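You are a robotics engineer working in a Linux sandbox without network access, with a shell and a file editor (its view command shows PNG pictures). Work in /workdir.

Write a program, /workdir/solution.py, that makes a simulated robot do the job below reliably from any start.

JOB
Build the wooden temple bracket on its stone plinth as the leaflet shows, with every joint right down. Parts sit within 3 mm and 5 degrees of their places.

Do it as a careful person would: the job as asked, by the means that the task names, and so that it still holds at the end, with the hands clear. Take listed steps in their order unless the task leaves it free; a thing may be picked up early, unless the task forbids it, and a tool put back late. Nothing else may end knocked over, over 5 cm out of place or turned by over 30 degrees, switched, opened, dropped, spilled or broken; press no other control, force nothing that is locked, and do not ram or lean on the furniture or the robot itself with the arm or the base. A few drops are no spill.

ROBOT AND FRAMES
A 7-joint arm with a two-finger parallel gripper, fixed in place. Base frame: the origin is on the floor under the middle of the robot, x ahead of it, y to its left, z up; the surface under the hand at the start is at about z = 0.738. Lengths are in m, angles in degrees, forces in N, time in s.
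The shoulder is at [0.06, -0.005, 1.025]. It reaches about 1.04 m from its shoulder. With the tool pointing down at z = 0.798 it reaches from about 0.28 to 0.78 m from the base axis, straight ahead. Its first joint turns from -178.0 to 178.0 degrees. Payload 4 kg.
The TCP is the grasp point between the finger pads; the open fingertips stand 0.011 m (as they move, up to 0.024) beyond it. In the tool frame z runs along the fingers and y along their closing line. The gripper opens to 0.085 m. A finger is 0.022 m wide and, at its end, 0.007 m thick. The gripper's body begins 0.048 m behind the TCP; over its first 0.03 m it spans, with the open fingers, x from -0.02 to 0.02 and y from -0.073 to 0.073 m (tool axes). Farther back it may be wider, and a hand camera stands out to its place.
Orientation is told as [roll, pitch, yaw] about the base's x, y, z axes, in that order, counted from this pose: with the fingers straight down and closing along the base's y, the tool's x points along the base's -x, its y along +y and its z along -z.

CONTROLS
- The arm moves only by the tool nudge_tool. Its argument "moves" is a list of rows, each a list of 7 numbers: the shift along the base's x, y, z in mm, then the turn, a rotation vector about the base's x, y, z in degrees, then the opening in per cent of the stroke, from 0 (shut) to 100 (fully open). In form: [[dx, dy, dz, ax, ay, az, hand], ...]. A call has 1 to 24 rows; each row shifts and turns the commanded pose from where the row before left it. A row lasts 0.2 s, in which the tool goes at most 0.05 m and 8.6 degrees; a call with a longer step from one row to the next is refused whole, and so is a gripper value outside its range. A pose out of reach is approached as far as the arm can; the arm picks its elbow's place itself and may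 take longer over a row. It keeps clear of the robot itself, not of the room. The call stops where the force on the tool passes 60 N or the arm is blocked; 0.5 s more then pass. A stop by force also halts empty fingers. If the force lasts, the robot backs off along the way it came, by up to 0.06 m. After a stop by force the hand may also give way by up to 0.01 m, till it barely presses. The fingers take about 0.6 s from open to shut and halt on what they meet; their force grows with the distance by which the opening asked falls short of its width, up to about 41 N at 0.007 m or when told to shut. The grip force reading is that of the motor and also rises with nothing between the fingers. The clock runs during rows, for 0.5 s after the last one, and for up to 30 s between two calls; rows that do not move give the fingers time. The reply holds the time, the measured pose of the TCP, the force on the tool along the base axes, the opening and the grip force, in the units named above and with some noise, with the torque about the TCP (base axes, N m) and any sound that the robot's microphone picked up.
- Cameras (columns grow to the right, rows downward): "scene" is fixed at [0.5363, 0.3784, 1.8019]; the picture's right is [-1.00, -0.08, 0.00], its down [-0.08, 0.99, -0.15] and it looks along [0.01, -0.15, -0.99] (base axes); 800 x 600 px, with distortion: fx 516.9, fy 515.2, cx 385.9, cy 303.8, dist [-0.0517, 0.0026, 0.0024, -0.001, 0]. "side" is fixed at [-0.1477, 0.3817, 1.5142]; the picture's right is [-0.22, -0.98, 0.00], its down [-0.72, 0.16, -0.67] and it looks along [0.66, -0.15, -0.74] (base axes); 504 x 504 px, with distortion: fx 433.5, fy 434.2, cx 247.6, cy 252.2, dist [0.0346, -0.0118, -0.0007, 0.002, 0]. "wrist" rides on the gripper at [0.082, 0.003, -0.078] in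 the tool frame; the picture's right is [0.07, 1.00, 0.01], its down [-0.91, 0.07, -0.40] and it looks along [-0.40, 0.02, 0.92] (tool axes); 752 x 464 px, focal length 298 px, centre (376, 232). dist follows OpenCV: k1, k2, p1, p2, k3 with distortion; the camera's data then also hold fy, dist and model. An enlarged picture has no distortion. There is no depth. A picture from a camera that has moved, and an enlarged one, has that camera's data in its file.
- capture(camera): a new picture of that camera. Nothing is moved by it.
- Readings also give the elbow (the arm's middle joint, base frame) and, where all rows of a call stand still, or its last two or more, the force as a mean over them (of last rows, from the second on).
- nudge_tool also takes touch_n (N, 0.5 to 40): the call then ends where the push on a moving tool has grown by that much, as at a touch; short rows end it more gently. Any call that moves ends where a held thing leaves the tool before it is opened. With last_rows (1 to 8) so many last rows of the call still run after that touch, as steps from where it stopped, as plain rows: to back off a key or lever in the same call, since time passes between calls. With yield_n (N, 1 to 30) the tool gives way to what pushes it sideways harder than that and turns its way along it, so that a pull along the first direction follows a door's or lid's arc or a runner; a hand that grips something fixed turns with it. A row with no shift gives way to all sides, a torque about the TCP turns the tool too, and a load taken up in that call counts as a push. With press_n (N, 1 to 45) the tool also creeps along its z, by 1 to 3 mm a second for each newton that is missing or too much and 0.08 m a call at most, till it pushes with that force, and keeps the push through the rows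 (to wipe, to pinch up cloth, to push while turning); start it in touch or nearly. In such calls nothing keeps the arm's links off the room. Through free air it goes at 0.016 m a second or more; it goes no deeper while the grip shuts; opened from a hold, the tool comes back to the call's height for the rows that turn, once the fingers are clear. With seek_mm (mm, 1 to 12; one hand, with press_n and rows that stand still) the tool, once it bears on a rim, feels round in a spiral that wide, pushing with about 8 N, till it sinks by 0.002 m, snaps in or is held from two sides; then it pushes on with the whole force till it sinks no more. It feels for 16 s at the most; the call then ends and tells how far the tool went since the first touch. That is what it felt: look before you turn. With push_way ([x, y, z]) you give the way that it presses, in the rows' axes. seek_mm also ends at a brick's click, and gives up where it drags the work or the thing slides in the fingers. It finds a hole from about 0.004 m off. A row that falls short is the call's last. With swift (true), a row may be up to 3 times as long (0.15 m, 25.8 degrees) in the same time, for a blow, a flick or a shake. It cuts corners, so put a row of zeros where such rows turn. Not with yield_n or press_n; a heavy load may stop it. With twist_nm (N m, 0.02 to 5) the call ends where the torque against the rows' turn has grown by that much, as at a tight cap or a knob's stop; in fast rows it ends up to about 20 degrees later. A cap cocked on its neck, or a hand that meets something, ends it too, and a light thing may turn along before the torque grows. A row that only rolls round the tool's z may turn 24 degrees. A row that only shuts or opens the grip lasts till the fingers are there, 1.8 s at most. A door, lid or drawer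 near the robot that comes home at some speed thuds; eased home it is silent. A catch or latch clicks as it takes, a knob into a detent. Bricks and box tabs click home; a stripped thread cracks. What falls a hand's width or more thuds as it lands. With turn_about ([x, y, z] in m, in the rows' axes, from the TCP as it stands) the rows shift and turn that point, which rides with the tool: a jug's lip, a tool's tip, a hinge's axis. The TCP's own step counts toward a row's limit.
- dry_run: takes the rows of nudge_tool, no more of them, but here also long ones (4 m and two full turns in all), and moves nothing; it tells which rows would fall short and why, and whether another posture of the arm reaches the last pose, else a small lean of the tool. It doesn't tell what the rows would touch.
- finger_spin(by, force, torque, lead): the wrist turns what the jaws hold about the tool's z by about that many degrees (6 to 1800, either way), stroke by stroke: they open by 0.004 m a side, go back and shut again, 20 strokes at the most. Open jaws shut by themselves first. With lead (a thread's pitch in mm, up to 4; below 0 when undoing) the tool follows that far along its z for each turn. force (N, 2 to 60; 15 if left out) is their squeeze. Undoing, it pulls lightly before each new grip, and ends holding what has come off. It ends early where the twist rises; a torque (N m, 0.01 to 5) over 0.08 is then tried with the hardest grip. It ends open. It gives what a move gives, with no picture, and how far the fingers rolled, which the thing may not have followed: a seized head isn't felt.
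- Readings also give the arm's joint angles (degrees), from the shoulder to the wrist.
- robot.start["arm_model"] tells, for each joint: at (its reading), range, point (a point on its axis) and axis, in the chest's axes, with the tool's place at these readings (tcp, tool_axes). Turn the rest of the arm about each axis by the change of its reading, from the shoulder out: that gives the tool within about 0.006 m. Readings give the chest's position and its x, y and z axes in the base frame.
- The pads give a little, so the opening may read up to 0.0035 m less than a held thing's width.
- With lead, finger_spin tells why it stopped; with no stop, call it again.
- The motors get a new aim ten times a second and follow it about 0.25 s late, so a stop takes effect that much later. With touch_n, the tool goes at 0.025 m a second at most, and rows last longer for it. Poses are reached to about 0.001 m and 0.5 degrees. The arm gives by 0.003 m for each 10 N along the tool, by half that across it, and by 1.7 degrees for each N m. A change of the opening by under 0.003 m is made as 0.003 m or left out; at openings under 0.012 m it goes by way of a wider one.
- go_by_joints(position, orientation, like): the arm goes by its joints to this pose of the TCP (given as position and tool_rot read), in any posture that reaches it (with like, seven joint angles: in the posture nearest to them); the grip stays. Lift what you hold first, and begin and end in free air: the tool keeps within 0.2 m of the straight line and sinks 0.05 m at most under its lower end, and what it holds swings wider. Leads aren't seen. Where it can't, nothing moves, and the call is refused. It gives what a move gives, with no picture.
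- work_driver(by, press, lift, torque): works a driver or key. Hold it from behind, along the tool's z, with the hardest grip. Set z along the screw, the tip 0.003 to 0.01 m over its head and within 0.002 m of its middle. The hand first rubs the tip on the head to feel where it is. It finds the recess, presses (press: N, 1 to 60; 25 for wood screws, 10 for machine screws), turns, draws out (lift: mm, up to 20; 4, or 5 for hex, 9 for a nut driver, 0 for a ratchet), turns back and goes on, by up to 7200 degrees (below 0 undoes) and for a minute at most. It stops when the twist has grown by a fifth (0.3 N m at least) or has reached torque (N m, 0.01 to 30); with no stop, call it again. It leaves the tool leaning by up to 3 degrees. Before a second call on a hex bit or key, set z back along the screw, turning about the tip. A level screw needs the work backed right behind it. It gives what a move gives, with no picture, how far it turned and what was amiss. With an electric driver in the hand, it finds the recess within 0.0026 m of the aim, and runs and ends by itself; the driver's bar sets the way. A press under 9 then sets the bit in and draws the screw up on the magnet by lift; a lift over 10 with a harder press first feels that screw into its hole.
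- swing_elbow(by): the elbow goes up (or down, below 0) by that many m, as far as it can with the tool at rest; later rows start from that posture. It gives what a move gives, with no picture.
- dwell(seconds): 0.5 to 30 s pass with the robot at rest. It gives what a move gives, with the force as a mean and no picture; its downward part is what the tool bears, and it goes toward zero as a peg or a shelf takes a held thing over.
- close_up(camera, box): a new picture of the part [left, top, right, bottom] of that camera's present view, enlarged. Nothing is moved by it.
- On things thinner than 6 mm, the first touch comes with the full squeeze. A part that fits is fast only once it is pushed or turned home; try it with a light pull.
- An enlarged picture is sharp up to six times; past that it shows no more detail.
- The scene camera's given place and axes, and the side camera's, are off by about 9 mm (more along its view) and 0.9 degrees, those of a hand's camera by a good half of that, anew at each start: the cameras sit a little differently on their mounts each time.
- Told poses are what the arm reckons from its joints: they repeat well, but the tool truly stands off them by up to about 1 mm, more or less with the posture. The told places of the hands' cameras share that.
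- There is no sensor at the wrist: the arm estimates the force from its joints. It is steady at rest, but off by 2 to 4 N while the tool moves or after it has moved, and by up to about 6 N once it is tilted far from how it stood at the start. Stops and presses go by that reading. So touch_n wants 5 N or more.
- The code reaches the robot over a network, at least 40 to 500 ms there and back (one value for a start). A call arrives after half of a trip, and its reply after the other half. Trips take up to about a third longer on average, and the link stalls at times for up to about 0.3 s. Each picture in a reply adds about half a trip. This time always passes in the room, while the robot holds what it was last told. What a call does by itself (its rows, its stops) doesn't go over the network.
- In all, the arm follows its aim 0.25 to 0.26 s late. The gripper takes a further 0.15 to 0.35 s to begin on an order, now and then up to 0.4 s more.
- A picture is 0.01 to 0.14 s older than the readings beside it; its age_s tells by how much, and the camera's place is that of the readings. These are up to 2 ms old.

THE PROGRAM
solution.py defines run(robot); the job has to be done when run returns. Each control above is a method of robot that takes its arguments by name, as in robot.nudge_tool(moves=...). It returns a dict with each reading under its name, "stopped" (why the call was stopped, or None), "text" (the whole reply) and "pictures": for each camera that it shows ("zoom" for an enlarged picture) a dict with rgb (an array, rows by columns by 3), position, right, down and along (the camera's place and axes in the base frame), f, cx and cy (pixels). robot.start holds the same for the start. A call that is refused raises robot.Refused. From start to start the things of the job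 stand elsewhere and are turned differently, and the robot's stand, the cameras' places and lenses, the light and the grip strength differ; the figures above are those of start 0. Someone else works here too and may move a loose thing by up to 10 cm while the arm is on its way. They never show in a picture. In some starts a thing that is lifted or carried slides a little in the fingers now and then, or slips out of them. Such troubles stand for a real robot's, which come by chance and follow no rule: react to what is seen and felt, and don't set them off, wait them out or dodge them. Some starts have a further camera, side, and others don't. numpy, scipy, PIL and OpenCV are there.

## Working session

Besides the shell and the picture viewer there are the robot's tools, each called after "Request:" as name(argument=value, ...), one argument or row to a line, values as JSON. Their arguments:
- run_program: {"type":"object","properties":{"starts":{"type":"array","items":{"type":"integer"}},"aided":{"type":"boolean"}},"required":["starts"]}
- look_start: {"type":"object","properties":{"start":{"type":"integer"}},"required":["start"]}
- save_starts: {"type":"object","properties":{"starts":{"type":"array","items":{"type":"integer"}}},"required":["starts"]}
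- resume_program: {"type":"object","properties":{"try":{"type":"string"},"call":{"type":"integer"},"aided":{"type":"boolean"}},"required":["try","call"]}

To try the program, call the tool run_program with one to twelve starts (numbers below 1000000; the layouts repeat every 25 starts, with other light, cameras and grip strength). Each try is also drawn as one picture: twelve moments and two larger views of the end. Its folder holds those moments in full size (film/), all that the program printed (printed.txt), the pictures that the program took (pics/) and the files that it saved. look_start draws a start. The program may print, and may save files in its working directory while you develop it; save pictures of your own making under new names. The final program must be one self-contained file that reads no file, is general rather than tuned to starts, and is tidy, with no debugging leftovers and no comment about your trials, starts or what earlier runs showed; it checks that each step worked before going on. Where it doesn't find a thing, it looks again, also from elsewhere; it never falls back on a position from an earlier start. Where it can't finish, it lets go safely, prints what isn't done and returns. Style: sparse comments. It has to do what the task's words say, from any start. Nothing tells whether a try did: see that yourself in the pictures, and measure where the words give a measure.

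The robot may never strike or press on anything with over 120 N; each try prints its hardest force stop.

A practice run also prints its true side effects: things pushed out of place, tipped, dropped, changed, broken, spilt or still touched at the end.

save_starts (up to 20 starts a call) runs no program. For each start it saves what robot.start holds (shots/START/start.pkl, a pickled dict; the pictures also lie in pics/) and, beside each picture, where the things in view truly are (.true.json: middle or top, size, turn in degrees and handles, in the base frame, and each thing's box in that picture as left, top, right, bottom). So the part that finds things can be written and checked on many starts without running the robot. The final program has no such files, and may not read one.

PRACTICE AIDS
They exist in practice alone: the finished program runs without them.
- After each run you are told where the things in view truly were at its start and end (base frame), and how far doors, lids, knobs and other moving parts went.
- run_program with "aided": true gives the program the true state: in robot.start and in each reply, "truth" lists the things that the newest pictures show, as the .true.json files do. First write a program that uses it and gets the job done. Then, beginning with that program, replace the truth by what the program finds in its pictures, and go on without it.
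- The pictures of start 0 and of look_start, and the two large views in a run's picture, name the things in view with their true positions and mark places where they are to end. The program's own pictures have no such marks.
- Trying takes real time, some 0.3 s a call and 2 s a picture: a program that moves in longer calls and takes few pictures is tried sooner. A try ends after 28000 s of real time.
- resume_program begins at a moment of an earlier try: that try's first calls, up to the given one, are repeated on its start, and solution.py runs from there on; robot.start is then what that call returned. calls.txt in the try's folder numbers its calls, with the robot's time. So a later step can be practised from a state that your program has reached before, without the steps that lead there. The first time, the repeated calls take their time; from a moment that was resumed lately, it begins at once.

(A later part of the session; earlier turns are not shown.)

```bash
cd /workdir; cat src/g_build.py src/z_run.py
```

```text
DRAW, SLACK = 130.0, 2.2
PATIENCE = 28


def sweep(tool):
    """The shift by which a hand that has tipped a bar on its edge pushes it over."""
    return -38 * unit(tool[:3, 2] * (1, 1, 0)) * (abs(tool[2, 1]) > 0.4)


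def circling(bite):
    """Rows of shifts along, outward and up, and a turn, by which a part circles a little while the chamfers meet."""
    yield 0, 0, bite + 1, 0
    for k, share in enumerate(np.linspace(0.08, 1, 15)):
        yield *fan((bite + 0.5 - 4.5 * share) * Z, [90 * k], [0.9 * min(1, 5 * share, 3 - 3 * share)])[0], 0


def weaving(bite):
    """Such rows for a green beam. The blue beams tip sooner than slide, so the laps must be felt for:
    the notches rub on the blue stubs till they straddle them, slide inward, and swing till each lap falls in."""
    way = [(0, 7, 2 * bite + 2, 0)]
    way += [(along, 7 + 1.5 * (-1) ** k, 2 * bite + max(0.5 - 1.5 * k, -4), 0)
            for k, along in enumerate((0, 0, 0, 0, 1.4, 0, -1.4, 0))]
    way += [(0, 4, bite + 1, 0), (0, 0.5, bite - 1.5, 0)]
    way += [(0, 0, 0.7 * bite * (1 - k / 8), (1.8 - 0.15 * k) * (-1) ** k) for k in range(9)]
    return [row for a, b in zip(way, way[1:]) for row in (a, np.add(a, b) / 2)] + way[-1:]


class Builder(Site):
    def __init__(self, arm):
        super().__init__(arm)
        self.width, self.shut_in, self.takedowns, self.truings = 0.0, None, 0, 0

    def placing(self, space, held, width, seat, margin, most, like=None):
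        """The least cost of seating a part that is held so, with that much lean at most, and the part's pose for it."""
        options, poses = [], alike(self.nominal(seat))
        for pose in poses if like is None else [nearest(poses, like)]:
            tool = pose @ inverse(held)
            lean = space.workable(tool, seat.entry + 4, most) if tool[2, 2] < -0.65 else None
            if lean is not None and not space.blocked(tool := self.arm.leaned(tool, most), width + 7, margin):
                options.append((0.6 * lean + (abs(self.arm.posture(tool)[1]) / 300) ** 2, pose))
        return min(options, key=lambda option: option[0], default=None)

    def picking(self, space, grasp):
        """The further cost of taking a part so, or None if the hand can't. From under the eaves it draws it out."""
        def in_open(shift, load=None):
            out = frame(shift) @ tool
            return space.workable(out, 30) is not None and not space.blocked(out, grasp.width + 14, 3, load)

        tool, part, load, hover = grasp.tool, grasp.part, grasp.part.at(grasp.hold), grasp.depth + HOVER
        if space.sunk(tool, grasp.width + 4, 0.5) or space.workable(tool, hover) is None:
            return None
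        cost = 3 * sum(np.abs(apply(tool - other, box([0], (0, 50), (0, -50)))).max() < 20 for other in self.shunned)
        grasp.way, grasp.clear, grasp.draw = Z, hover, []
        grasp.gap = not space.roofed(part) and space.room(tool, grasp.width, load, 500 * Z)
        if grasp.gap:
            return cost + 8 / grasp.gap ** 2
        grasp.way, back = -tool[:3, 2], -DRAW * tool[:3, 2]
        if grasp.way[2] <= 0.97 and in_open(back, load) and not space.roofed(part.at(frame(back) @ part.pose)):
            grasp.clear, grasp.draw, grasp.gap = DRAW, [back], space.room(tool, grasp.width, load, back)
            if grasp.gap:
                return cost + 3 + 8 / grasp.gap ** 2
        grasp.clear = space.roofed(part) and next((far for far in (hover, DRAW) if in_open(far * grasp.way)), None)
        grasp.gap = grasp.clear and space.room(tool, grasp.width, None, grasp.clear * grasp.way)
        for lift, shift in space.exits(part) if grasp.gap else []:
            if (in_open(lift + shift, load) and not space.blocked(tool, grasp.width, 0.5, load, lift)
                    and not space.blocked(frame(lift) @ tool, grasp.width, 2, ray=shift)):
                grasp.draw = [lift, lift + shift]
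                return cost + 6 + 8 / grasp.gap ** 2
        return None

    def plan_direct(self, part, seat, instead=None, also=()):
        space, later = self.space(instead or part), self.space(instead or part, also)

        def judge(grasp):
            cost = self.in_sight(grasp) and self.picking(later, grasp)
            placing = cost and self.placing(space, grasp.hold, grasp.width, seat, 1.2, 10)
            return placing and (cost + placing[0], placing[1])

        return cheapest([grasp for grasp in grasps(part) if grasp.hold[2, 2] < -0.65], judge)

    def in_sight(self, grasp):
        """Whether the camera sees an end, peg or notch of a bar that is held so, even after a slide."""
        shape, view = grasp.part.shape, self.arm.preview("wrist", np.eye(4))
        across, on_top = np.abs(shape.ways[:, 1]) > 0.9, shape.points[:, 2] > shape.body.high[2] - 1
        marks = grasp.part.at(grasp.hold).world(shape.points[shape.sharp & across & on_top])
        return not shape.is_bar or ((marks[:, 0] > 12) & view.shows(marks + 12 * X)).any()

    def free_spots(self, space, grasp, attitude):
        """Places on the table where a part can be set down from this grasp, the nearest first."""
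        kind, centre, opening = grasp.part.kind, self.plinth.pose[:3, 3], grasp.width + 4
        if space.sunk(laid(kind, self.scale, attitude, centre).pose @ inverse(grasp.hold), opening, 0.3):
            return
        spots = centre + box(span(400, 20), span(400, 20), [0])
        away, out = np.linalg.norm(spots - centre, axis=1), np.linalg.norm((spots - self.arm.shoulder)[:, :2], axis=1)
        room = cKDTree(space.points[:, :2]).query(spots[:, :2])[0]
        costs = np.linalg.norm(spots - grasp.part.centre, axis=1) + 0.3 * away + 0.7 * np.abs(out - 560)
        costs -= 5 * np.minimum(room, grasp.part.radius + 40)
        good = (self.beyond(spots) == 0) & (away > 170) & (out < 740) & (room > 24)
        for spot in spots[good][np.argsort(costs[good])][:60]:
            for yaw in sorted(span(165, 15), key=abs):
                part = laid(kind, self.scale, turn(yaw * Z) @ attitude, spot)
                tool, hull = part.pose @ inverse(grasp.hold), envelope(kind, self.scale)
                poses = [tool, frame(sweep(tool)) @ tool] if sweep(tool).any() else [tool]
                if (all(space.workable(pose, 40) is not None for pose in poses)
                        and not space.passage(hull, frame(sweep(tool) / 4) @ part.pose, 14, 500 * Z)
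                        and not space.passage(hull, frame(sweep(tool) / 2) @ part.pose, 14, 500 * Z)
                        and not any(space.blocked(raised(pose, 5), opening, 5) for pose in poses)):
                    yield part

    def plan_staging(self, part, also=()):
        """A grasp and a place on the table where the part lies more upright, or can be taken better."""
        space = self.space(part)
        seat = next(seat for seat in self.seats if seat.kind == part.kind and not seat.part)

        def rights(grasp):
            there = laid(part.kind, self.scale, grasp.attitudes()[0], self.plinth.pose[:3, 3])
            return (tilt_of(there.pose) < tilt_of(grasp.part.pose) - 20 and self.picking(space, grasp)
                    and not space.sunk(there.pose @ inverse(grasp.hold), grasp.width + 4, 0.3))

        def handy(there):
            if self.is_ready(there):
                grasp = self.plan_direct(there, seat, part, also)[1]
                return grasp and not grasp.draw
            gains = stuck or tilt_of(there.pose) < tilt_of(part.pose) - 20
            return abs(wrap(tilt_of(there.pose), 90)) > 20 or gains and any(map(rights, grasps(there)))

        def judge(grasp):
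            if cost := self.picking(space, grasp):
                for attitude in grasp.attitudes()[:1 if self.is_ready(part) else None]:
                    for there in filter(handy, itertools.islice(self.free_spots(space, grasp, attitude), 0, 60, 5)):
                        return cost + (tilt_of(attitude) - tilt_of(grasp.attitudes()[0])) / 4, there
            return None

        options = [grasp for grasp in grasps(part, by_ends=True) if grasp.attitudes()]
        stuck = self.is_ready(part) or self.is_aloft(part) or not any(map(rights, options))
        for grasp in options:
            grasp.cost += tilt_of(grasp.attitudes()[0]) / 4
        return cheapest(options, judge)

    def locate(self, part):
        """Looks closely at a loose part."""
        view = self.arm.look(part.bounds, border=22)
        twins, others = [part.at(part.pose), part.at(part.pose)], [p for p in self.parts if p is not part]
        for twin, reach in zip(twins, (1.2, 7)):
            search([view], loose(twin, 1, 1), [reach, reach, 0, 0, 0, 3 if part.shape.is_bar else 10], 1.2, others)
            fit([view], [twin], [loose(twin, 3, 5, 0.5, 0.1)], others)
        twin = max(twins, key=lambda p: p.quality)
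        DEBUG and DEBUG('locate', part.kind, twin.centre - part.centre, twin.quality, view=view, parts=[twin])
        if twin.quality < 0.7:
            raise Trouble(f"the {part.kind} is not where it was")
        part.pose = twin.pose

    def see_held(self, view, others=()):
        """Measures how the part sits in the fingers."""
        tool, held = self.arm.pose, self.held
        if self.arm.opening < 4:
            raise Trouble(f"the {held.kind} has slipped out")
        pads = tool @ frame((fingertip(self.arm.opening) - 7) * Z)
        spin = 4 if held.kind == "column" else 0
        trials = []
        for reach, pitch in ((1.5, 0), (9, 0), (9, -9), (9, 9), (12, -20), (12, 20)):
            part = held.at(pads @ turn(pitch * Y) @ inverse(pads) @ tool @ held.pose)
            slide = [reach, 1, reach, 0, min(reach, 6), 0]
            search([view], Freedom([part], pads, [1] * 6), slide, reach / 9 + 0.6, others)
            fit([view], [part], [Freedom([part], pads, [1, 0.5, 1, 0.15, 1, 0.25]),
                                 Freedom([part], part.pose, [0, 0, 0, 0, 0, spin])], others)
            trials.append(part)
            if part.quality > 0.8:
                break
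        part = max(trials, key=lambda p: p.quality + 0.05 * (p is trials[0]))
        DEBUG and DEBUG('held', (inverse(tool) @ part.pose)[:3, 3] - held.pose[:3, 3], turn_of(inverse(tool) @ part.pose @ inverse(held.pose)), [p.quality for p in trials], view=view if len(trials) > 1 else None, parts=[part])
        if part.quality < 0.55:
            raise Trouble(f"the {held.kind} does not sit right in the fingers")
        held.pose = inverse(tool) @ part.pose
        return part

    def take_hold(self, grasp):
        arm, part, clear, hover = self.arm, grasp.part, grasp.clear, grasp.depth + HOVER
        self.travel(grasp.backed(clear), grasp.width + 2 * grasp.gap)
        try:
            if clear > hover:
                arm.home_in(grasp.backed(hover), 2, pace=15)
            self.locate(part)
            arm.home_in(grasp.backed(grasp.depth + 8), 0.8)
            if not arm.follow([grasp.tool], pace=4, touch_n=9):
                raise Trouble(f"the fingers met something at the {part.kind}")
            arm.grip(0)
            DEBUG and DEBUG('gripped', arm.opening, grasp.width, arm.force)
            if not -4.5 < arm.opening - grasp.width < 2:
                arm.grip(max(arm.opening, grasp.width) + 2 * grasp.gap)
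                raise Trouble(f"the fingers missed the {part.kind}")
        except Trouble:
            if part in self.loose:
                self.lose(part)
            self.shunned.append(grasp.tool)
            arm.follow([grasp.backed(clear)], pace=15)
            raise

    def pick(self, grasp):
        arm, part = self.arm, grasp.part
        self.take_hold(grasp)
        self.loose.remove(part)
        self.held, self.width = part.at(grasp.hold), arm.opening
        shifts = grasp.draw or [(14 if self.is_ready(part) else grasp.clear) * Z]
        if not arm.follow([frame(shift) @ grasp.tool for shift in shifts], pace=7):
            raise Trouble(f"the {part.kind} did not come up")

    def rise(self, height, pace):
        poses = [self.arm.leaned(raised(self.arm.aim, z), 25) for z in np.linspace(0, height, 6)[1:]]
        self.arm.follow([pose for pose in poses if pose is not None], pace=pace, rest=1)

    def set_down(self, there):
        arm, tool = self.arm, there.pose @ inverse(self.held.pose)
        self.travel(raised(tool, 22))
        with contextlib.suppress(Trouble):
            self.see_held(arm.look(self.held.at(arm.pose @ self.held.pose).bounds), self.parts)
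        tool, space = there.pose @ inverse(self.held.pose), self.space()
        if arm.opening < 4 or space.workable(tool, 22) is None or space.blocked(tool, self.width + 4, -1):
            raise Trouble(f"the {there.kind} has slid in the fingers")
        arm.home_in(raised(tool, 14), 1.5)
        arm.follow([raised(tool, -0.5)], pace=2, rest=1, touch_n=8)
        if sweep(tool).any():
            arm.follow([frame(sweep(tool)) @ arm.aim], arm.opening + 4, pace=9)
        else:
            arm.grip(arm.opening + 10)
        self.held = None
        self.rise(35, 10)
        self.loose.append(there)
        if not self.is_ready(there):
            self.lose(there)

    def match_tower(self, view, seats, others):
        """The woodwork as a picture shows it; empty unless it, and the parts in these seats, are in place."""
        twins = {seat: seat.part.at(seat.part.pose) for seat in self.seats[len(self.tower) > 1:] if seat.part}
        others = [*others, *self.loose] + [self.plinth] * (len(self.tower) > 1)
        group, axis = list(twins.values()), frame(self.plinth.centre)
        search([view], Freedom(group, axis, [1] * 6), [2.8, 2.8, 0, 0, 0, 0], 0.7, others)
        self.fit_tower([view], twins, [Freedom(group, axis, [0.7, 0.7, 0, 0, 0, 0.05])], others)
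        DEBUG and DEBUG('tower', group[-1].centre - self.tower[-1].centre, np.average([p.quality for p in group], weights=[p.evidence + 1e-6 for p in group]), [twins[s].quality for s in seats if s in twins], view=view, parts=group + others)
        amiss = any(p.quality < 0.8 * p.shape.fair_match and p.evidence > 25 for s, p in twins.items() if s in seats)
        return {} if amiss or sum(p.evidence * (p.shape.fair_match - p.quality) for p in group) > 8 else twins

    def see_tower(self, view, seats, others=()):
        twins = self.match_tower(view, seats, others)
        for seat, twin in twins.items():
            seat.part.pose = twin.pose
        return bool(twins)

    def sight(self, seat):
        """Sees the held part and its seat in one picture; gives the part and the picture."""
        part = self.held.at(self.arm.pose @ self.held.pose)
        view = self.arm.look(np.vstack([part.bounds, self.nominal(seat).bounds]), border=8 if part.shape.is_bar else 22)
        part = self.see_held(view, self.tower)
        DEBUG and DEBUG('  sight', (lambda T: (T[:3, 3], turn_of(T)))(inverse(nearest(alike(self.target(seat)), part.pose)) @ part.pose), 'F', self.arm.force)
        return part, view

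    def goal(self, seat, like=None):
        """The target, turned that way round which suits the present hold, or else most like the given pose."""
        placing = self.placing(self.space(), self.held.pose, self.width, seat, 0.0, 13, like)
        if not placing:
            raise Trouble(f"the {seat.kind} can't be seated as it is held")
        return self.held.at(nearest(alike(self.target(seat)), placing[1]))

    def over(self, pose, height):
        tool = self.arm.leaned(raised(pose @ inverse(self.held.pose), height), 19, pose[:3, 3] + height * Z)
        if tool is None:
            raise Trouble("the seat is out of reach")
        return tool

    def approach(self, seat):
        """Comes over the seat; a broad part stays a little back, so that the camera sees the tenon."""
        goal, space = self.goal(seat), self.space()
        tool = self.over(goal.pose, seat.entry * self.scale + 16)
        back = frame(-(goal.shape.high[0] + 8) * unit(tool[:3, 0] * (1, 1, 0))) @ tool
        if seat.step <= 3 and space.workable(back, 0) is not None and not space.blocked(back, self.width, 3, self.held):
            tool = back
        self.travel(tool)
        part, view = self.sight(seat)
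        if not self.see_tower(view, seat.joints, [part]):
            self.doubt = True
            raise Trouble("the tower is not as it was")

    def eased(self, seat, goal):
        """The goal, brought towards square, so that the joints below come to the middle of their play."""
        nominal, shift = self.nominal(seat), self.shift_of(10) if "beam" in seat.kind else self.shift_of(2) / 2
        step = inverse(goal) @ frame(shift) @ nearest(alike(nominal), goal)
        limits = np.array([2.5, 0.4, 0] if seat.kind == "green beam" else [1, 1, 0] if seat.central else [0.4, 0.4, 0])
        return goal @ frame(np.clip(step[:3, 3], -limits, limits)) @ turn(np.clip(turn_of(step)[2], -0.5, 0.5) * Z)

    def lower(self, seat, offset):
        """One try at the joint, that far off its middle; tells whether the part went right down."""
        arm, entry, bite = self.arm, seat.entry * self.scale, seat.bite * self.scale
        for _ in range(3):
            goal, before = self.goal(seat, arm.pose @ self.held.pose), self.held.bounds
            start = goal.pose @ frame(np.r_[offset, 0])
            arm.follow([self.over(start, entry + 8)], pace=15)
            arm.home_in(self.over(start, entry + 3), 0.6)
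            self.sight(seat)
            if np.abs(apply(arm.pose, self.held.bounds) - apply(arm.pose, before)).max(0) @ (1, 1, 0.4) < 1:
                break
        outward = np.copysign(1, start[:3, 1] @ (goal.centre - self.plinth.centre))
        poses = [self.over(start @ frame((along, outward * across, 0)) @ turn(yaw * Z), height)
                 for along, across, height, yaw in (weaving if seat.kind == "green beam" else circling)(bite)]
        end = self.eased(seat, goal.pose)
        arm.follow(poses + [self.over(end, 1), self.over(end, 0)], pace=3,
                   touch_n=14 if seat.central else 8, rest=1)
        part, view = self.sight(seat)
        return part.centre[2] - goal.centre[2] < 2.5 and self.match_tower(view, seat.joints, [part])

    def insert(self, seat):
        arm = self.arm
        for _ in range(3):
            self.approach(seat)
            seat.tries += 1
            if self.lower(seat, fan(np.zeros(3), [135 * seat.tries], [0.8 * (seat.tries > 2)])[0, :2]):
                break
            DEBUG and DEBUG('TROUBLE', 'retry', seat.kind)
            self.rise(seat.entry + 8, 4)
        else:
            self.doubt = True
            raise Trouble(f"the {seat.kind} does not go down")
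        part, target = self.held.at(arm.pose @ self.held.pose), self.target(seat).pose
        arm.grip(arm.opening + 7)
        yaw = heading(nearest(alike(part), target)[:, 0])
        self.held, seat.part = None, part.at(frame(target[:3, 3]) @ turn(yaw * Z))
        self.rise(32, 10)
        self.check_seat(seat)

    def check_seat(self, seat):
        part = seat.part
        view = self.arm.look(part.bounds, border=8 if part.shape.is_bar else 25)
        if not (self.see_tower(view, [seat, *seat.joints]) and self.sits(part, [view])):
            self.doubt = True
            raise Trouble(f"the {seat.kind} does not sit right")
        DEBUG and DEBUG('SEATED', seat.kind, self.nominal(seat).local(part.pose[:3, 3]), turn_of(inverse(self.nominal(seat).pose) @ part.pose)[2])
        # One of a green beam's laps is behind the hand, so it takes a look from all round.
        self.doubt = seat.kind == "green beam"

    def offset(self, seat):
        return np.linalg.norm(seat.part.centre - self.nominal(seat).centre)

    def worst_offset(self):
        return max(map(self.offset, self.seats))

    def true_up(self):
        """The play of the joints adds up, so the top is slid and turned back to its place by one of its long arms."""
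        def judge(grasp):
            if space.workable(grasp.tool, 50) is not None:
                grasp.gap = space.room(grasp.tool, grasp.width, None, 500 * Z)
            return grasp.gap and (8 / grasp.gap ** 2, None)

        def error(seat):
            return max(self.offset(upper) for upper in self.seats if seat in upper.joints)

        arm, self.truings, self.doubt = self.arm, self.truings + 1, True
        for seat in sorted((seat for seat in self.seats if "long" in seat.kind), key=error, reverse=True):
            part, space = seat.part, self.space(seat.part)
            motion = nearest(alike(self.nominal(seat)), part.pose) @ inverse(part.pose)
            if grasp := cheapest(grasps(part), judge)[1]:
                DEBUG and DEBUG('=== truing', seat.kind, self.worst_offset(), apply(motion, part.centre) - part.centre, turn_of(motion), grasp.gap, grasp.depth, 180 - tilt_of(grasp.tool))
                self.take_hold(grasp)
                try:
                    arm.home_in(motion @ grasp.tool, 0.5, pace=1)
                finally:
                    arm.grip(arm.opening + 8)
                    self.rise(50, 10)
                return

    def candidates(self, kind):
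        return sorted((part for part in self.loose if part.kind == kind),
                      key=lambda part: np.linalg.norm((part.centre - self.plinth.centre)[:2]))

    def make_room(self):
        """Moves a part aside that the growing tower would shut in; tells whether there was one."""
        later = [seat for seat in self.seats if not seat.part]
        for k, seat in list(enumerate(later))[1:]:
            also = [self.nominal(other) for other in later[:k]]
            for part in self.candidates(seat.kind)[sum(p.kind == seat.kind for p in also):][:1]:
                space = self.space(part, also)
                if space.roofed(part) or not any(self.picking(space, g) and not g.draw for g in grasps(part)):
                    DEBUG and DEBUG('=== make room', part.kind)
                    if self.stage(part, also):
                        return True
        self.rearranged = False
        return False

    def stage(self, part, also=()):
        _, grasp, there = self.plan_staging(part, also)
        DEBUG and DEBUG('=== staging', part.kind, part.centre, tilt_of(part.pose), grasp and (there.centre, tilt_of(there.pose), grasp.gap, grasp.depth, 180 - tilt_of(grasp.tool), grasp.draw))
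        if grasp:
            self.doubt = self.is_aloft(part)
            self.pick(grasp)
            self.set_down(there)
        return bool(grasp)

    def plan_drag(self, part):
        space = self.space(part)
        spots = part.world(part.shape.spots[0][1])
        top = np.r_[part.centre[:2], spots[np.linalg.norm((spots - part.centre)[:, :2], axis=1) < 16, 2].max()]
        inward = heading(self.arm.shoulder - top)
        tools = [pointing(top, inward + yaw, pitch) @ frame((11 * (pitch > 0), 0, -fingertip(0)))
                 for pitch in (0, 20, 40, 55) for yaw in sorted(span(150, 30), key=abs)]
        tools = [tool for tool in tools if space.workable(tool, 30) is not None and not space.blocked(tool, 0, 1)]
        for length, way in itertools.product((35, 70, 120), sorted(span(165, 15), key=abs)):
            shift = fan(np.zeros(3), [inward + way], [length])[0]
            there = part.at(frame(shift) @ part.pose)
            if abs(way) > 45 and self.beyond(there.centre):
                continue
            if space.passage(envelope(part.kind, part.scale), part.pose, -2, shift):
                continue
            for tool in tools:
                if space.workable(frame(shift) @ tool, 30) is not None and not space.blocked(tool, 0, 1, ray=shift):
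                    if any(self.picking(space, grasp) for grasp in grasps(there, by_ends=True)):
                        return tool, shift
                    break
        return None

    def drag(self, part):
        """Draws a part that can't be gripped into the open, with the shut fingers on its top."""
        arm, plan = self.arm, self.plan_drag(part)
        DEBUG and DEBUG('=== drag', part.kind, part.centre, plan and (180 - tilt_of(plan[0]), plan[1]))
        if plan:
            tool, shift = plan
            self.travel(raised(tool, 25), 0)
            arm.follow([raised(tool, -6)], pace=3, touch_n=7)
            arm.follow([arm.aim] * 6 + [frame(shift) @ arm.aim], pace=5, press_n=8, push_way=[0, 0, -1])
            arm.aim = arm.pose
            self.rise(30, 10)
            self.lose(part)
        return bool(plan)

    def handle(self, part, seat):
        """Seats a part, or else brings it a step nearer to that; tells whether there was a way."""
        if self.buried(part):
            return False
        grasp = part.kind == seat.kind and not self.is_aloft(part) and self.plan_direct(part, seat)[1]
        if not grasp:
            return self.stage(part)
        DEBUG and DEBUG('=== plan', seat.kind, part.centre, (grasp.gap, grasp.depth, 180 - tilt_of(grasp.hold), grasp.hold[:3, 3]))
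        self.pick(grasp)
        self.insert(seat)
        return True

    def uncover(self):
        """Takes the tower down, a part at a time, till the one that it shuts in can be moved into the open."""
        top = [seat for seat in self.seats if seat.part][-1]
        rest = [self.nominal(seat) for seat in self.seats if seat is top or not seat.part]
        if self.stage(self.shut_in, rest):
            return
        part, self.shut_in = self.shut_in, None
        if top.step > 3 and not self.buried(top.part):
            self.loose.append(top.part)
            top.part, self.takedowns, self.rearranged = None, self.takedowns + 1, True
            if self.stage(self.loose[-1], rest):
                self.shut_in = part
            self.count_in()

    def work_towards(self, seat):
        wanted = self.candidates(seat.kind)
        fallen = sorted((part for part in self.loose if not self.is_ready(part)), key=lambda part: -part.centre[2])
        neighbours = (other for part in wanted for other in self.loose if gap_between(part, other) < 16)
        if not (any(self.handle(part, seat) for part in fallen)
                or self.rearranged and self.make_room()
                or any(self.handle(part, seat) for part in wanted if part not in fallen)
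                or any(self.stage(other) for other in neighbours if other not in wanted + fallen)
                or any(self.drag(part) for part in wanted + fallen if not self.is_aloft(part))):
            near = [part for part in wanted if np.linalg.norm(part.centre - self.plinth.centre) < 250]
            seat.misses += bool(near)
            if near and seat.misses in (2, 4):
                self.shut_in = near[0]
                return
            for part in wanted:
                self.lose(part)
            self.hints.append(self.plinth.centre)
            raise Trouble(f"no {seat.kind} can be {'got at' if wanted else 'found'}")

    def put_aside(self):
        grasp = Grasp(self.held.at(self.arm.pose @ self.held.pose), self.arm.pose, self.width, 0, 0)
        for attitude in grasp.attitudes():
            for there in self.free_spots(self.space(), grasp, attitude):
                return self.set_down(there)
        raise Trouble(f"there is no room to put the {self.held.kind} down")

    def free_hand(self):
        if self.held:
            self.arm.follow([], rest=4)
            DEBUG and DEBUG('opening', self.arm.opening, self.width, self.arm.pose[:3, 3])
            if self.arm.opening > 4:
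                return self.put_aside()
            self.hints.append(apply(self.arm.pose, self.held.centre))
            self.held = None

    def recover(self):
        self.free_hand()
        if self.doubt:
            self.check_tower()
        if self.hints or self.searching:
            self.find_missing()

    def withdraw(self):
        arm = self.arm
        for _ in range(2):
                self.free_hand()
        if self.held:
            arm.follow([raised(arm.aim, self.table - arm.aim[2, 3])], pace=5, touch_n=7)
            arm.grip(arm.opening + 10)
            self.held = None
            self.rise(60, 10)
            self.travel(self.lookout(45), STROKE)

    def build(self):
        record, stalled, reason = (0, 0), 0, None
        while stalled < PATIENCE:
            DEBUG and DEBUG('state', self)
            seat = next((seat for seat in self.seats if not seat.part), None)
            try:
                if self.area is None:
                    self.survey()
                elif self.held or self.doubt or self.hints or self.searching:
                    self.recover()
                elif self.shut_in in self.loose:
                    self.uncover()
                elif seat:
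                    self.work_towards(seat)
                elif self.worst_offset() > SLACK and self.truings < 4:
                    self.true_up()
                else:
                    break
            except Exception as trouble:
                DEBUG and DEBUG('TROUBLE', trouble if isinstance(trouble, Trouble) else 'CRASH ' + repr(trouble) + traceback.format_exc())
                reason = trouble
            progress = self.takedowns, len(self.tower)
            record, stalled = (progress, 0) if progress > record else (record, stalled + 1)
        DEBUG and DEBUG('INSPECT', np.array([np.linalg.norm(s.part.centre - self.nominal(s).centre) for s in self.seats if s.part]))
        self.withdraw()
        DEBUG and DEBUG('END', sum(not seat.part for seat in self.seats))
        if left := [f"{seat.kind} (step {seat.step})" for seat in self.seats if not seat.part]:
            print(f"Not done: {', '.join(left)}. The last trouble: {reason}.")
        elif self.worst_offset() > 3:
            print(f"Not done: a part sits {self.worst_offset():.1f} mm off its place.")


def run(robot):
    Builder(Arm(robot)).build()
```

```bash
cd /workdir; cat src/f_site.py
```

```text
OUTSKIRTS = 170.0


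class Site:
    """What is known of the table, the loose parts and the tower."""

    def __init__(self, arm):
        self.arm, self.seats = arm, leaflet()
        self.loose, self.held, self.clutter = [], None, np.zeros((0, 3))
        self.table, self.scale, self.area = 738.0, 1.0, None
        self.hints, self.shunned, self.refuted, self.searched, self.palette = [], [], [], [], None
        self.doubt, self.rearranged, self.searching = False, True, False
        scene = arm.first["scene"]
        self.bearing = heading(scene.ground(scene.centre, self.table) - arm.shoulder)
        self.table_points = fan(np.r_[arm.shoulder[:2], self.table], self.bearing + span(26, 2), range(440, 700, 15))

    @property
    def plinth(self):
        return self.seats[0].part

    @property
    def tower(self):
        return [seat.part for seat in self.seats if seat.part]

    @property
    def parts(self):
        return self.tower + self.loose

    def missing(self):
        needed = collections.Counter(seat.kind for seat in self.seats if not seat.part)
        return needed - collections.Counter(part.kind for part in self.loose + [self.held] if part)

    def nominal(self, seat):
        pose = seat.model.pose
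        return Part(seat.kind, self.plinth.pose @ frame(self.scale * pose[:3, 3], pose[:3, :3]), self.scale)

    def target(self, seat):
        """Where a part must go to meet the parts below as they really sit, as square as their play allows."""
        part = self.nominal(seat)
        points = self.plinth.world([patch.mean(0) for patch in seat.joints.values()])
        motions = [lower.part.pose @ inverse(self.nominal(lower).pose) for lower in seat.joints]
        shifts = np.array([apply(motion, point) - point for motion, point in zip(motions, points)])
        levers = (points - points.mean(0)) * (1, 1, 0)
        if np.abs(levers).max() > 20:
            yaw = np.degrees(np.cross(levers, shifts)[:, 2].sum() / (levers ** 2).sum())
            play = 0.0 if "beam" in seat.kind else 0.3
        else:
            yaw, play = np.mean([turn_of(motion)[2] for motion in motions]), 2.0
        yaw -= np.clip(yaw, -play, play)
        shift, along = shifts.mean(0), part.pose[:3, 0]
        if seat.kind == "blue beam":
            shift += along * (along @ (self.shift_of(seat.step - 1) - shift))
        return part.at(frame(shift) @ about(points.mean(0), turn(yaw * Z)) @ part.pose)

    def shift_of(self, step):
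        """How far the parts of a step sit off their nominal places."""
        seats = [seat for seat in self.seats if seat.step == step and seat.part]
        return np.mean([seat.part.centre - self.nominal(seat).centre for seat in seats] or [0 * Z], axis=0)

    def space(self, without=None, also=()):
        clutter = self.clutter
        # A part that is unaccounted for may lie anywhere on the tower.
        if self.searching:
            ghosts = [self.nominal(seat) for seat in self.seats if seat.part or seat.tries]
            clutter = np.vstack([clutter] + [part.world(part.shape.skin[::8]) + 30 * Z for part in ghosts])
        points = [part.world(part.shape.skin) for part in self.parts + list(also) if part is not without]
        points = np.vstack([np.zeros((0, 3))] + points)
        if without:
            points = points[~without.holds(points)]
        return Space(self.arm, self.table, points, clutter)

    def buried(self, part):
        """Whether another part lies on this one or close over it."""
        return any(cover(part, other) > cover(other, part) for other in self.parts)

    def beyond(self, points):
        """How far places lie outside the area over which the parts were spread."""
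        return np.maximum((points[..., :2] @ self.area[:, :2].T + self.area[:, 2]).max(-1), 0)

    def is_aloft(self, part):
        return part.centre[2] > self.table + 75

    def is_ready(self, part):
        return tilt_of(part.pose) < 3 and part.pose[2, 3] < self.table + 3

    def overhead(self, tool):
        """A pose high over the table, on the tool's side, with the wrist in the middle of its range."""
        azimuth = self.bearing + np.clip(heading(tool[:3, 3] - self.arm.shoulder) - self.bearing, -50, 50)
        return pointing(fan(np.r_[self.arm.shoulder[:2], self.table + 330], [azimuth], [450])[0], azimuth + 180, 20)

    def travel(self, goal, opening=None):
        arm = self.arm
        if arm.strained:
            self.unwind(self.overhead(arm.aim))
        widest = arm.opening if opening is None else max(arm.opening, opening)
        route = functools.partial(self.space().route, opening=widest, load=self.held)
        try:
            poses = route(arm.aim, goal)
        except Trouble:
            DEBUG and DEBUG('via')
            here, there = self.overhead(arm.aim), self.overhead(goal)
            poses = route(there, goal)
            try:
                poses = route(arm.aim, here) + route(here, there) + poses
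            except Trouble:
                self.unwind(there)
        opens = opening is not None and opening > arm.opening + 1
        if opens and not arm.follow([poses.pop(0)]) or not arm.follow(poses, opening, rest=2):
            raise Trouble("the hand was stopped on its way")
        if arm.sags():
            arm.raise_elbow()

    def lookout(self, azimuth):
        """A pose high over the table's near side from which the hand's camera looks across it."""
        azimuth += self.bearing
        out = apply(turn(azimuth * Z), X)
        place = np.r_[self.arm.shoulder[:2], self.table + 300] + 450 * out
        return about(place, turn(30 * np.cross(out, Z))) @ pointing(place, azimuth - 90, 12)

    def unwind(self, goal):
        """Brings the arm from any posture to a high pose; it goes by its joints only when well clear of all."""
        arm = self.arm
        for _ in range(5):
            if arm.strained:
                arm.follow([arm.aim @ turn(np.sign(arm.joints[6]) * 10 * Z)])
                arm.raise_elbow()
            above = self.overhead(arm.aim)[:3, 3]
            if arm.pose[2, 3] > above[2] - (10 if self.held else 75):
                return arm.jump(goal)
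            high = arm.leaned(frame(above) @ turn_between(arm.aim[:3, 2], -Z) @ frame(axes=arm.aim[:3, :3]), 45)
            poses = [raised(arm.aim, above[2] - arm.aim[2, 3])]
            with contextlib.suppress(Trouble):
                poses = poses if high is None else self.space().route(arm.aim, high, arm.opening, self.held)
            arm.follow(poses)
        raise Trouble("the arm is at the end of a joint")

    def vantage(self, target, side, distance, slant):
        """A free pose from which the hand's camera sees the target from that side, or None."""
        eye = target + distance * apply(turn(side * Z) @ turn(slant * Y), Z)
        space = self.space()
        for twist, off in itertools.product((0, 25, -25, 180, 90, -90), (20, 33, 8)):
            tool = turn((side + 180) * Z) @ DOWN @ turn(-slant * Y) @ turn(twist * Z) @ turn(off * Y)
            tool = frame(eye - apply(tool, self.arm.camera[:3, 3])) @ tool
            over_table = abs(heading(tool[:3, 3] - self.arm.shoulder) - self.bearing) < 68
            if over_table and space.workable(tool, 0) is not None and not space.blocked(tool, STROKE, 18):
                return tool
        return None

    def view_from(self, target, side, distance, slant):
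        tool = self.vantage(target, side, distance, slant)
        if tool is None:
            return []
        self.travel(tool, STROKE)
        return [self.arm.picture("wrist")]

    def survey(self):
        arm, sweep = self.arm, []
        self.seats[0].part, self.loose = None, []
        self.unwind(self.lookout(-50))
        for azimuth in range(-50, 51, 10):
            arm.follow([self.lookout(azimuth)], STROKE, rest=2)
            sweep.append(arm.picture("wrist"))
        self.seats[0].part = find_plinth(sweep, self.table_points)
        if not self.plinth:
            raise Trouble("the plinth is not to be seen")
        self.clutter = find_clutter(sweep, self.table)
        views = sweep + self.circle_plinth()
        self.calibrate_on_plinth(views)
        self.clutter = find_clutter(sweep, self.table)
        self.aim_scene_camera()
        self.look_round()
        self.calibrate_on_parts(views)
        self.find_front(views)
        self.clear_clutter(self.parts)
        area = ConvexHull([part.centre[:2] for part in self.parts]).equations
        self.palette = Palette(views, self.parts, self.table_points)
        for part in [part for part in self.loose if not self.bears_out(views, part, self.parts)]:
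            self.lose(part)
        self.area = area
        self.find_missing()

    def clear_clutter(self, parts):
        for part in parts:
            self.clutter = self.clutter[(np.abs(part.local(self.clutter)) > part.shape.high + (14, 14, 45)).any(1)]
        self.clutter = crowded(self.clutter)

    def circle_plinth(self):
        centre, views = self.plinth.centre, []
        back = heading(self.arm.shoulder - centre)
        for side, distance, slant in ((-25, 290, 15), (-45, 220, 35), (-100, 230, 30), (-150, 300, 0),
                                      (-190, 220, 15), (-250, 230, 30), (-290, 300, 20), (-325, 220, 35)):
            views += self.view_from(centre, back + side, distance, slant)
        return views

    def calibrate_on_plinth(self, views):
        plinth, used = self.plinth, []
        for view in views:
            found = plinths_in(view, grey_of(view, self.table_points), plinth.pose[:3, 3], 45)
            if seen := max(found, key=lambda part: part.quality, default=None):
                view.drift = plinth.centre - view.eye - (seen.centre - view.eye) * plinth.scale / seen.scale
                used.append(view)
        freedoms = [loose(plinth, 15, 3, 15), ScaleFreedom([plinth], 0.05),
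                    MountFreedom(self.arm.mounts["wrist"], [5, 5, 7, 0.6, 0.6, 0.6])]
        fit(used, [plinth], freedoms + [DriftFreedom([view], 0.3) for view in used], rounds=(2.5, 1.5, 0.8, 0.4))
        DEBUG and DEBUG('plinth', len(used), plinth.quality, np.abs([view.drift for view in used]).max())
        if len(used) < 6 or views[-1] not in used or np.abs([view.drift for view in used]).max() > 3:
            raise Trouble("the views of the plinth don't agree")
        self.table, self.scale = plinth.pose[2, 3], plinth.scale

    def aim_scene_camera(self):
        self.travel(self.lookout(-45))
        view, foot = self.arm.picture("scene"), self.plinth.pose[:3, 3]
        if seen := list(tenons_in(view, grey_of(view, self.table_points), foot, 80)):
            aim_camera(view, np.array([min(seen, key=lambda other: np.linalg.norm(other - foot))]), foot[None])

    def calibrate_on_parts(self, views):
        seen = {part: part.centre for part in self.parts}
        search(views, Freedom(self.loose, self.plinth.pose, [1] * 6), [30, 30, 0, 0, 0, 1.5], 3)
        for part in self.loose:
            settle(views, part, self.parts, 9)
        parts = [self.plinth] + [part for part in self.loose if part.quality > 0.55]
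        freedoms = [Freedom(self.parts, np.eye(4), [0, 0, 3, 0, 0, 0]), ScaleFreedom(self.loose, 0.02),
                    ScaleFreedom([self.plinth], 0.02), MountFreedom(self.arm.mounts["wrist"], [3, 3, 3, 0.4, 0.4, 0.4])]
        freedoms += [loose(part, 3, 3) for part in parts] + [DriftFreedom([view], 0.15) for view in views]
        fit(views, parts, freedoms, self.parts, rounds=(1.2, 0.6, 0.4))
        self.table, self.scale = self.plinth.pose[2, 3], parts[-1].scale * 1.0025
        for part in self.parts:
            part.scale = self.scale
        aim_camera(self.arm.first["scene"], np.array([seen[p] for p in parts]), np.array([p.centre for p in parts]))
        DEBUG and DEBUG('calibrated', self.table, self.scale, np.sort([p.quality for p in self.loose]), self.missing())

    def find_front(self, views):
        """Turns the plinth's frame so that the plaque faces its -y."""
        plinth = self.plinth
        for side, slant in [(None, 0)] + list(itertools.product(range(4), (40, 30))):
            if side is not None:
                views = self.view_from(plinth.centre, heading(plinth.pose[:, 0]) + 90 * side - 90, 260, slant)
            shares = np.nan_to_num(plaque_shares(plinth, views, self.table_points, self.loose))
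            DEBUG and DEBUG('plaque', shares)
            if shares.max() > 0.6:
                plinth.pose = plinth.pose @ turn(90 * shares.argmax() * Z)
                return
        raise Trouble("the plinth's plaque is not to be seen")

    def lose(self, part):
        self.loose.remove(part)
        self.hints.append(part.centre)

    def views_of(self, centre, radius):
        """Three pictures of a place, from sides that lie far apart and have it in sight."""
        def worth(option):
            return option[0] + 1.5 * min([0.8] + [np.linalg.norm(option[1] - other[1]) for other in chosen])

        back, options, chosen, views = heading(self.arm.shoulder - centre) + 11 * len(self.refuted) % 30, [], [], []
        marks = centre + box(span(radius / 3, radius / 6), span(radius / 3, radius / 6), [0])
        for side, slant in itertools.product(range(-180, 180, 30), (15, 33, 48)):
            for extra in (0, 60, 130):
                if (tool := self.vantage(centre, back + side, 165 + 0.7 * radius + extra, slant)) is not None:
                    view = self.arm.preview("wrist", tool)
                    way = unit(view.eye - centre)
                    merit = view.shows(marks, self.tower).mean() - extra / 500 - abs(slant - 33) / 70
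                    merit -= min((unit(self.clutter - centre) @ way > 0.96).sum() / 10, 1)
                    options.append((merit, way, side, tool))
                    break
        for _ in range(min(3, len(options))):
            chosen.append(max(options, key=worth))
        for *_, tool in sorted(chosen, key=lambda option: option[2]):
            with contextlib.suppress(Trouble):
                self.travel(tool, STROKE)
                views.append(self.arm.look(fan(centre, range(0, 360, 30), [radius])))
        return views

    def bears_out(self, views, part, others):
        """Whether some views show a part that was fitted to them; from afar its colour tells more than its edges."""
        return part.quality > (0.27 if colour_agreement(views, self.palette.grey, part, others) > 0.8 else 0.55)

    def check_loose(self, views, centre, radius):
        for part in [part for part in self.loose if np.linalg.norm(part.centre - centre) < radius]:
            twin, others = part.at(part.pose), [p for p in self.parts if p is not part]
            settle(views, twin, others, 4)
            moved = mismatch(twin, part) > 2
            if twin.evidence > 30 and (moved and twin.quality < 0.55 or not self.bears_out(views, twin, others)):
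                DEBUG and DEBUG('gone', part.kind, twin.quality, twin.evidence)
                self.lose(part)
            elif twin.evidence > 30 and moved:
                part.pose = twin.pose

    def refit(self, part, views):
        twin = part.at(part.pose)
        fit(views, [twin], [loose(twin, 2, 2, 2, 2)], [p for p in self.parts if p is not part])
        DEBUG and DEBUG('sits', part.kind, twin.quality, twin.evidence, twin.centre - part.centre, (twin.bounds - part.bounds)[:, 2].max())
        return twin

    def sits(self, part, views, least=0.6):
        """Whether a part of the tower is there and right down."""
        twin = self.refit(part, views)
        lifts = (twin.bounds - part.bounds)[:, 2]
        return twin.evidence < 20 or twin.quality > least and lifts.mean() < 2 and lifts.max() < 3.5

    def fit_tower(self, views, twins, freedoms, others, rounds=(1.0, 0.4)):
        """Fits stand-ins for the parts in some seats, each free within the play of its joints."""
        ties = [Tie(twins[upper], twins[lower], upper.model.local(patch), lower.model.local(patch))
                for upper in twins for lower, patch in upper.joints.items() if lower in twins]
        plays = [loose(twin, 1, 1.5) for seat, twin in twins.items() if seat.joints]
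        fit(views, list(twins.values()), freedoms + plays, others, rounds, ties)

    def follow_plinth(self, views):
        """Finds the plinth, and what stands on it, again if it has been pushed or moved."""
        def tried(motion):
            twins = {seat: seat.part.at(motion @ seat.part.pose) for seat in self.seats if seat.part}
            whole = Freedom(twins.values(), frame(twins[base].centre), [3, 3, 0, 0, 0, 2])
            return search(views, whole, [12, 12, 0, 0, 0, 6], 2.5), twins, whole

        base = self.seats[0]
        score, twins, whole = tried(np.eye(4))
        if score < 0.25:
            motions = [frame(shift) @ about(self.plinth.centre, turn(yaw * Z))
                       for shift in box(span(96, 24), span(96, 24), [0]) for yaw in span(36, 12)]
            _, twins, whole = max(map(tried, motions), key=lambda result: result[0])
        drifts = [DriftFreedom([view], 0.5) for view in views]
        self.fit_tower(views, twins, [whole] + drifts, self.loose, (2, 1, 0.4))
        DEBUG and DEBUG('  fitted', score, twins[base].centre - self.plinth.centre, [v.drift for v in views], [p.quality for p in whole.parts], view=views, parts=whole.parts)
        moved = mismatch(twins[base], self.plinth) > 2.5
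        if not moved or twins[base].quality > 0.45:
            back = (self.plinth.centre - twins[base].centre) * (not moved)
            for seat, twin in list(twins.items())[0 if moved else 1:]:
                seat.part.pose = frame(back) @ twin.pose
            for drift in drifts:
                drift.advance(back)
        return twins

    def check_tower(self):
        """Strikes those parts off the tower, from the top down, that no longer sit in their places."""
        def sound(seat):
            if self.buried(seat.part) and seat.kind != "blue beam":
                return seat.central or twins[seat].quality > 0.3 or twins[seat].evidence < 20
            return self.sits(seat.part, views, 0.33 if self.missing() else seat.part.shape.fair_match)

        top = max(part.bounds[:, 2].max() for part in self.tower)
        views = self.views_of(np.r_[self.plinth.centre[:2], 0.2 * self.table + 0.8 * top], 145)
        if not views:
            raise Trouble("the hand can't get to see the tower")
        twins, self.doubt = self.follow_plinth(views), False
        for part in list(filter(self.is_aloft, self.loose)):
            self.relocate(part, views)
        for seat in self.seats[:0:-1]:
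            if seat.part and not sound(seat):
                self.unseat(seat, views)
        self.count_in()
        return views

    def unseat(self, seat, views):
        """Makes a seated part, and all that rest on it, count as loose."""
        for upper in self.seats:
            if upper.part and seat in upper.joints:
                self.unseat(upper, views)
        DEBUG and DEBUG('TROUBLE', 'unseat', seat.kind)
        self.loose.append(seat.part)
        seat.part = None
        self.relocate(self.loose[-1], views)

    def count_in(self):
        """Makes the loose parts that sit right down in their places count as seated."""
        for seat, part in itertools.product(self.seats, list(self.loose)):
            if not seat.part and seat.kind == part.kind and all(lower.part for lower in seat.joints):
                offsets = part.bounds - part.at(nearest(alike(self.target(seat)), part.pose)).bounds
                if np.linalg.norm(offsets.mean(0) * (1, 1, 1.4)) < 2.8 and (np.abs(offsets) < (7, 7, 3)).all():
                    seat.part = part.at(raised(levelled(part.pose), -offsets[:, 2].mean()))
                    self.loose.remove(part)
                    DEBUG and DEBUG('FOUND', 'in its seat', part.kind, offsets.mean(0))

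    def relocate(self, part, views):
        """Looks for a part on the tower near its last known place."""
        self.lose(part)
        reach = [7, 4, 7, 10, 9, 3] if part.shape.is_bar else [4, 4, 7, 12, 12, 8]
        search(views, Freedom([part], frame(part.centre, part.pose[:3, :3]), [1] * 6), reach, 2.0, self.parts)
        twin = self.refit(part, views)
        if twin.quality > 0.7:
            self.loose.append(twin)

    def wanted(self, colour):
        return [kind for kind in self.missing() if SHAPES[kind].colour == colour]

    def strays(self, views, colour, centre, radius):
        """Lumps that could be a missing part of this colour, the likeliest first."""
        def refusals(lump):
            return sum(np.linalg.norm(lump.mean(0) - place) < 25 for place in self.refuted)

        def excess(lump):
            size = np.linalg.norm(lump.std(0)) * 3 ** 0.5
            return min((np.log(size / SHAPES[kind].radius) for kind in kinds), key=abs)

        def oddness(lump):
            on_clutter = np.median(cKDTree(self.clutter).query(lump)[0]) < 15
            distance = np.linalg.norm(lump.mean(0) - centre) + self.beyond(lump.mean(0))
            return distance + 150 * (abs(excess(lump)) + on_clutter + refusals(lump))

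        kinds = self.wanted(colour)
        found = kinds and lumps(views, self.palette, colour, centre, radius, self.table, self.parts)
        for lump in [lump for lump in found if excess(lump) > 0.2]:
            near = np.linalg.norm((lump - centre)[:, :2], axis=1) < 100 + max(SHAPES[kind].radius for kind in kinds)
            found += upright_in(views, self.palette.grey, lump[near], kinds, self.scale, self.table, self.parts)
        return sorted((lump for lump in found if refusals(lump) < 3 and excess(lump) < 1.2
                       and self.beyond(lump.mean(0)) < OUTSKIRTS), key=oddness)

    def take_in(self, part):
        """Adds a part to the loose ones, laid square on the table where it very nearly is so."""
        up = part.pose[:3, np.abs(part.pose[2, :3]).argmax()]
        attitude = turn_between(up * np.sign(up[2]), Z) @ frame(axes=part.pose[:3, :3])
        square = laid(part.kind, self.scale, attitude, np.r_[part.centre[:2], self.table])
        self.rearranged = True
        self.loose.append(square if mismatch(part, square) < 1.8 else part)
        if self.is_ready(self.loose[-1]):
            self.clear_clutter([part])
        DEBUG and DEBUG('FOUND', part.kind, part.centre, part.quality, tilt_of(part.pose), mismatch(part, square))
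        self.count_in()

    def examine(self, point):
        """Looks round a place for the parts that are missing."""
        centre = np.r_[point[:2], self.table + 40]
        views = self.views_of(centre, 200)
        self.check_loose(views, centre, 220)
        if np.linalg.norm(centre - self.plinth.centre) < 220:
            views += self.check_tower()
        for colour in HUES:
            for lump in self.strays(views, colour, centre, 220)[:3]:
                if self.wanted(colour):
                    radius = max(SHAPES[kind].radius for kind in self.wanted(colour)) + 30
                    self.examine_closely(colour, lump.mean(0), radius)

    def examine_closely(self, colour, centre, radius):
        views = self.views_of(centre, radius)
        while found := self.strays(views, colour, centre, radius + 10):
            kinds = self.wanted(colour)
            part = recognise(views, self.palette.grey, found[0], kinds, self.scale, self.table, self.parts)
            if not part:
                break
            self.take_in(part)
        if self.wanted(colour):
            self.refuted.append(centre)

    def find_missing(self):
        visited, self.searching = [], True
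        for wide in (False, True):
            if wide and self.missing():
                self.hints = self.likely_places()[:4] + [self.plinth.centre]
            while self.hints and self.missing():
                point = self.hints.pop(0)
                if all(np.linalg.norm((point - other)[:2]) > 45 for other in visited):
                    DEBUG and DEBUG('examine', point, list(self.missing()))
                    visited.append(point)
                    self.examine(point)
        self.hints, self.searching, self.searched = [], False, self.searched + visited if self.missing() else []

    def look_round(self):
        """Plans of the table from above, with the arm to one side and, if parts are missing, to the other."""
        side, plans = np.copysign(45, heading(self.arm.pose[:3, 3] - self.arm.shoulder) - self.bearing), []
        for azimuth in (side, -side):
            if self.missing():
                self.travel(self.lookout(azimuth), STROKE)
                plans.append(self.look_from_above())
        return plans

    def likely_places(self):
        """Where to look for missing parts: at new patches of their colour, at old ones, then all over the table."""
        def cost(place, oldness):
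            visits = sum(np.linalg.norm((place - other)[:2]) < 60 for other in self.searched)
            return np.linalg.norm(place - self.plinth.centre) + 3 * self.beyond(place) + 500 * (oldness + visits)

        first = self.plan(self.arm.first["scene"])
        places = [(plan.place(patch.mean(0)), first.masks[colour][tuple(patch.T[::-1])].mean())
                  for plan in self.look_round() for colour in filter(self.wanted, HUES)
                  for patch in plan.patches(colour)]
        places += [(place, 1.3) for place in fan(np.r_[self.arm.shoulder[:2], self.table],
                                                 self.bearing + span(40, 20), (500, 720))]
        places.sort(key=lambda option: cost(*option))
        return [place for place, _ in places if self.beyond(place) < OUTSKIRTS]

    def plan(self, view):
        centre = self.plinth.pose[:3, 3] + 14 * Z
        return Plan(view, grey_of(view, self.table_points), centre, 620, self.parts, self.clutter)

    def look_from_above(self):
        whole, tiles = self.arm.picture("scene"), {}
        size = whole.size // 4

        def close_views(points):
            pixels = whole.project(points)
            low, high = np.clip([(pixels.min(0) - 4) // size, (pixels.max(0) + 4) // size], 0, 3)
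            cells = list(itertools.product(*(range(int(a), int(b) + 1) for a, b in zip(low, high))))
            for cell in cells:
                if cell not in tiles:
                    tiles[cell] = self.arm.picture("scene", np.r_[size * cell, size * cell + size])
            return [tiles[cell] for cell in cells]

        plan = self.plan(whole)
        if self.area is None:
            found = identify(plan, close_views, self.missing(), self.scale, self.table, self.parts)
            for part in sorted(found, key=lambda p: -p.quality):
                if part.kind in self.missing():
                    DEBUG and DEBUG('found', part.kind, part.centre, part.quality)
                    self.loose.append(part)
        return plan
```

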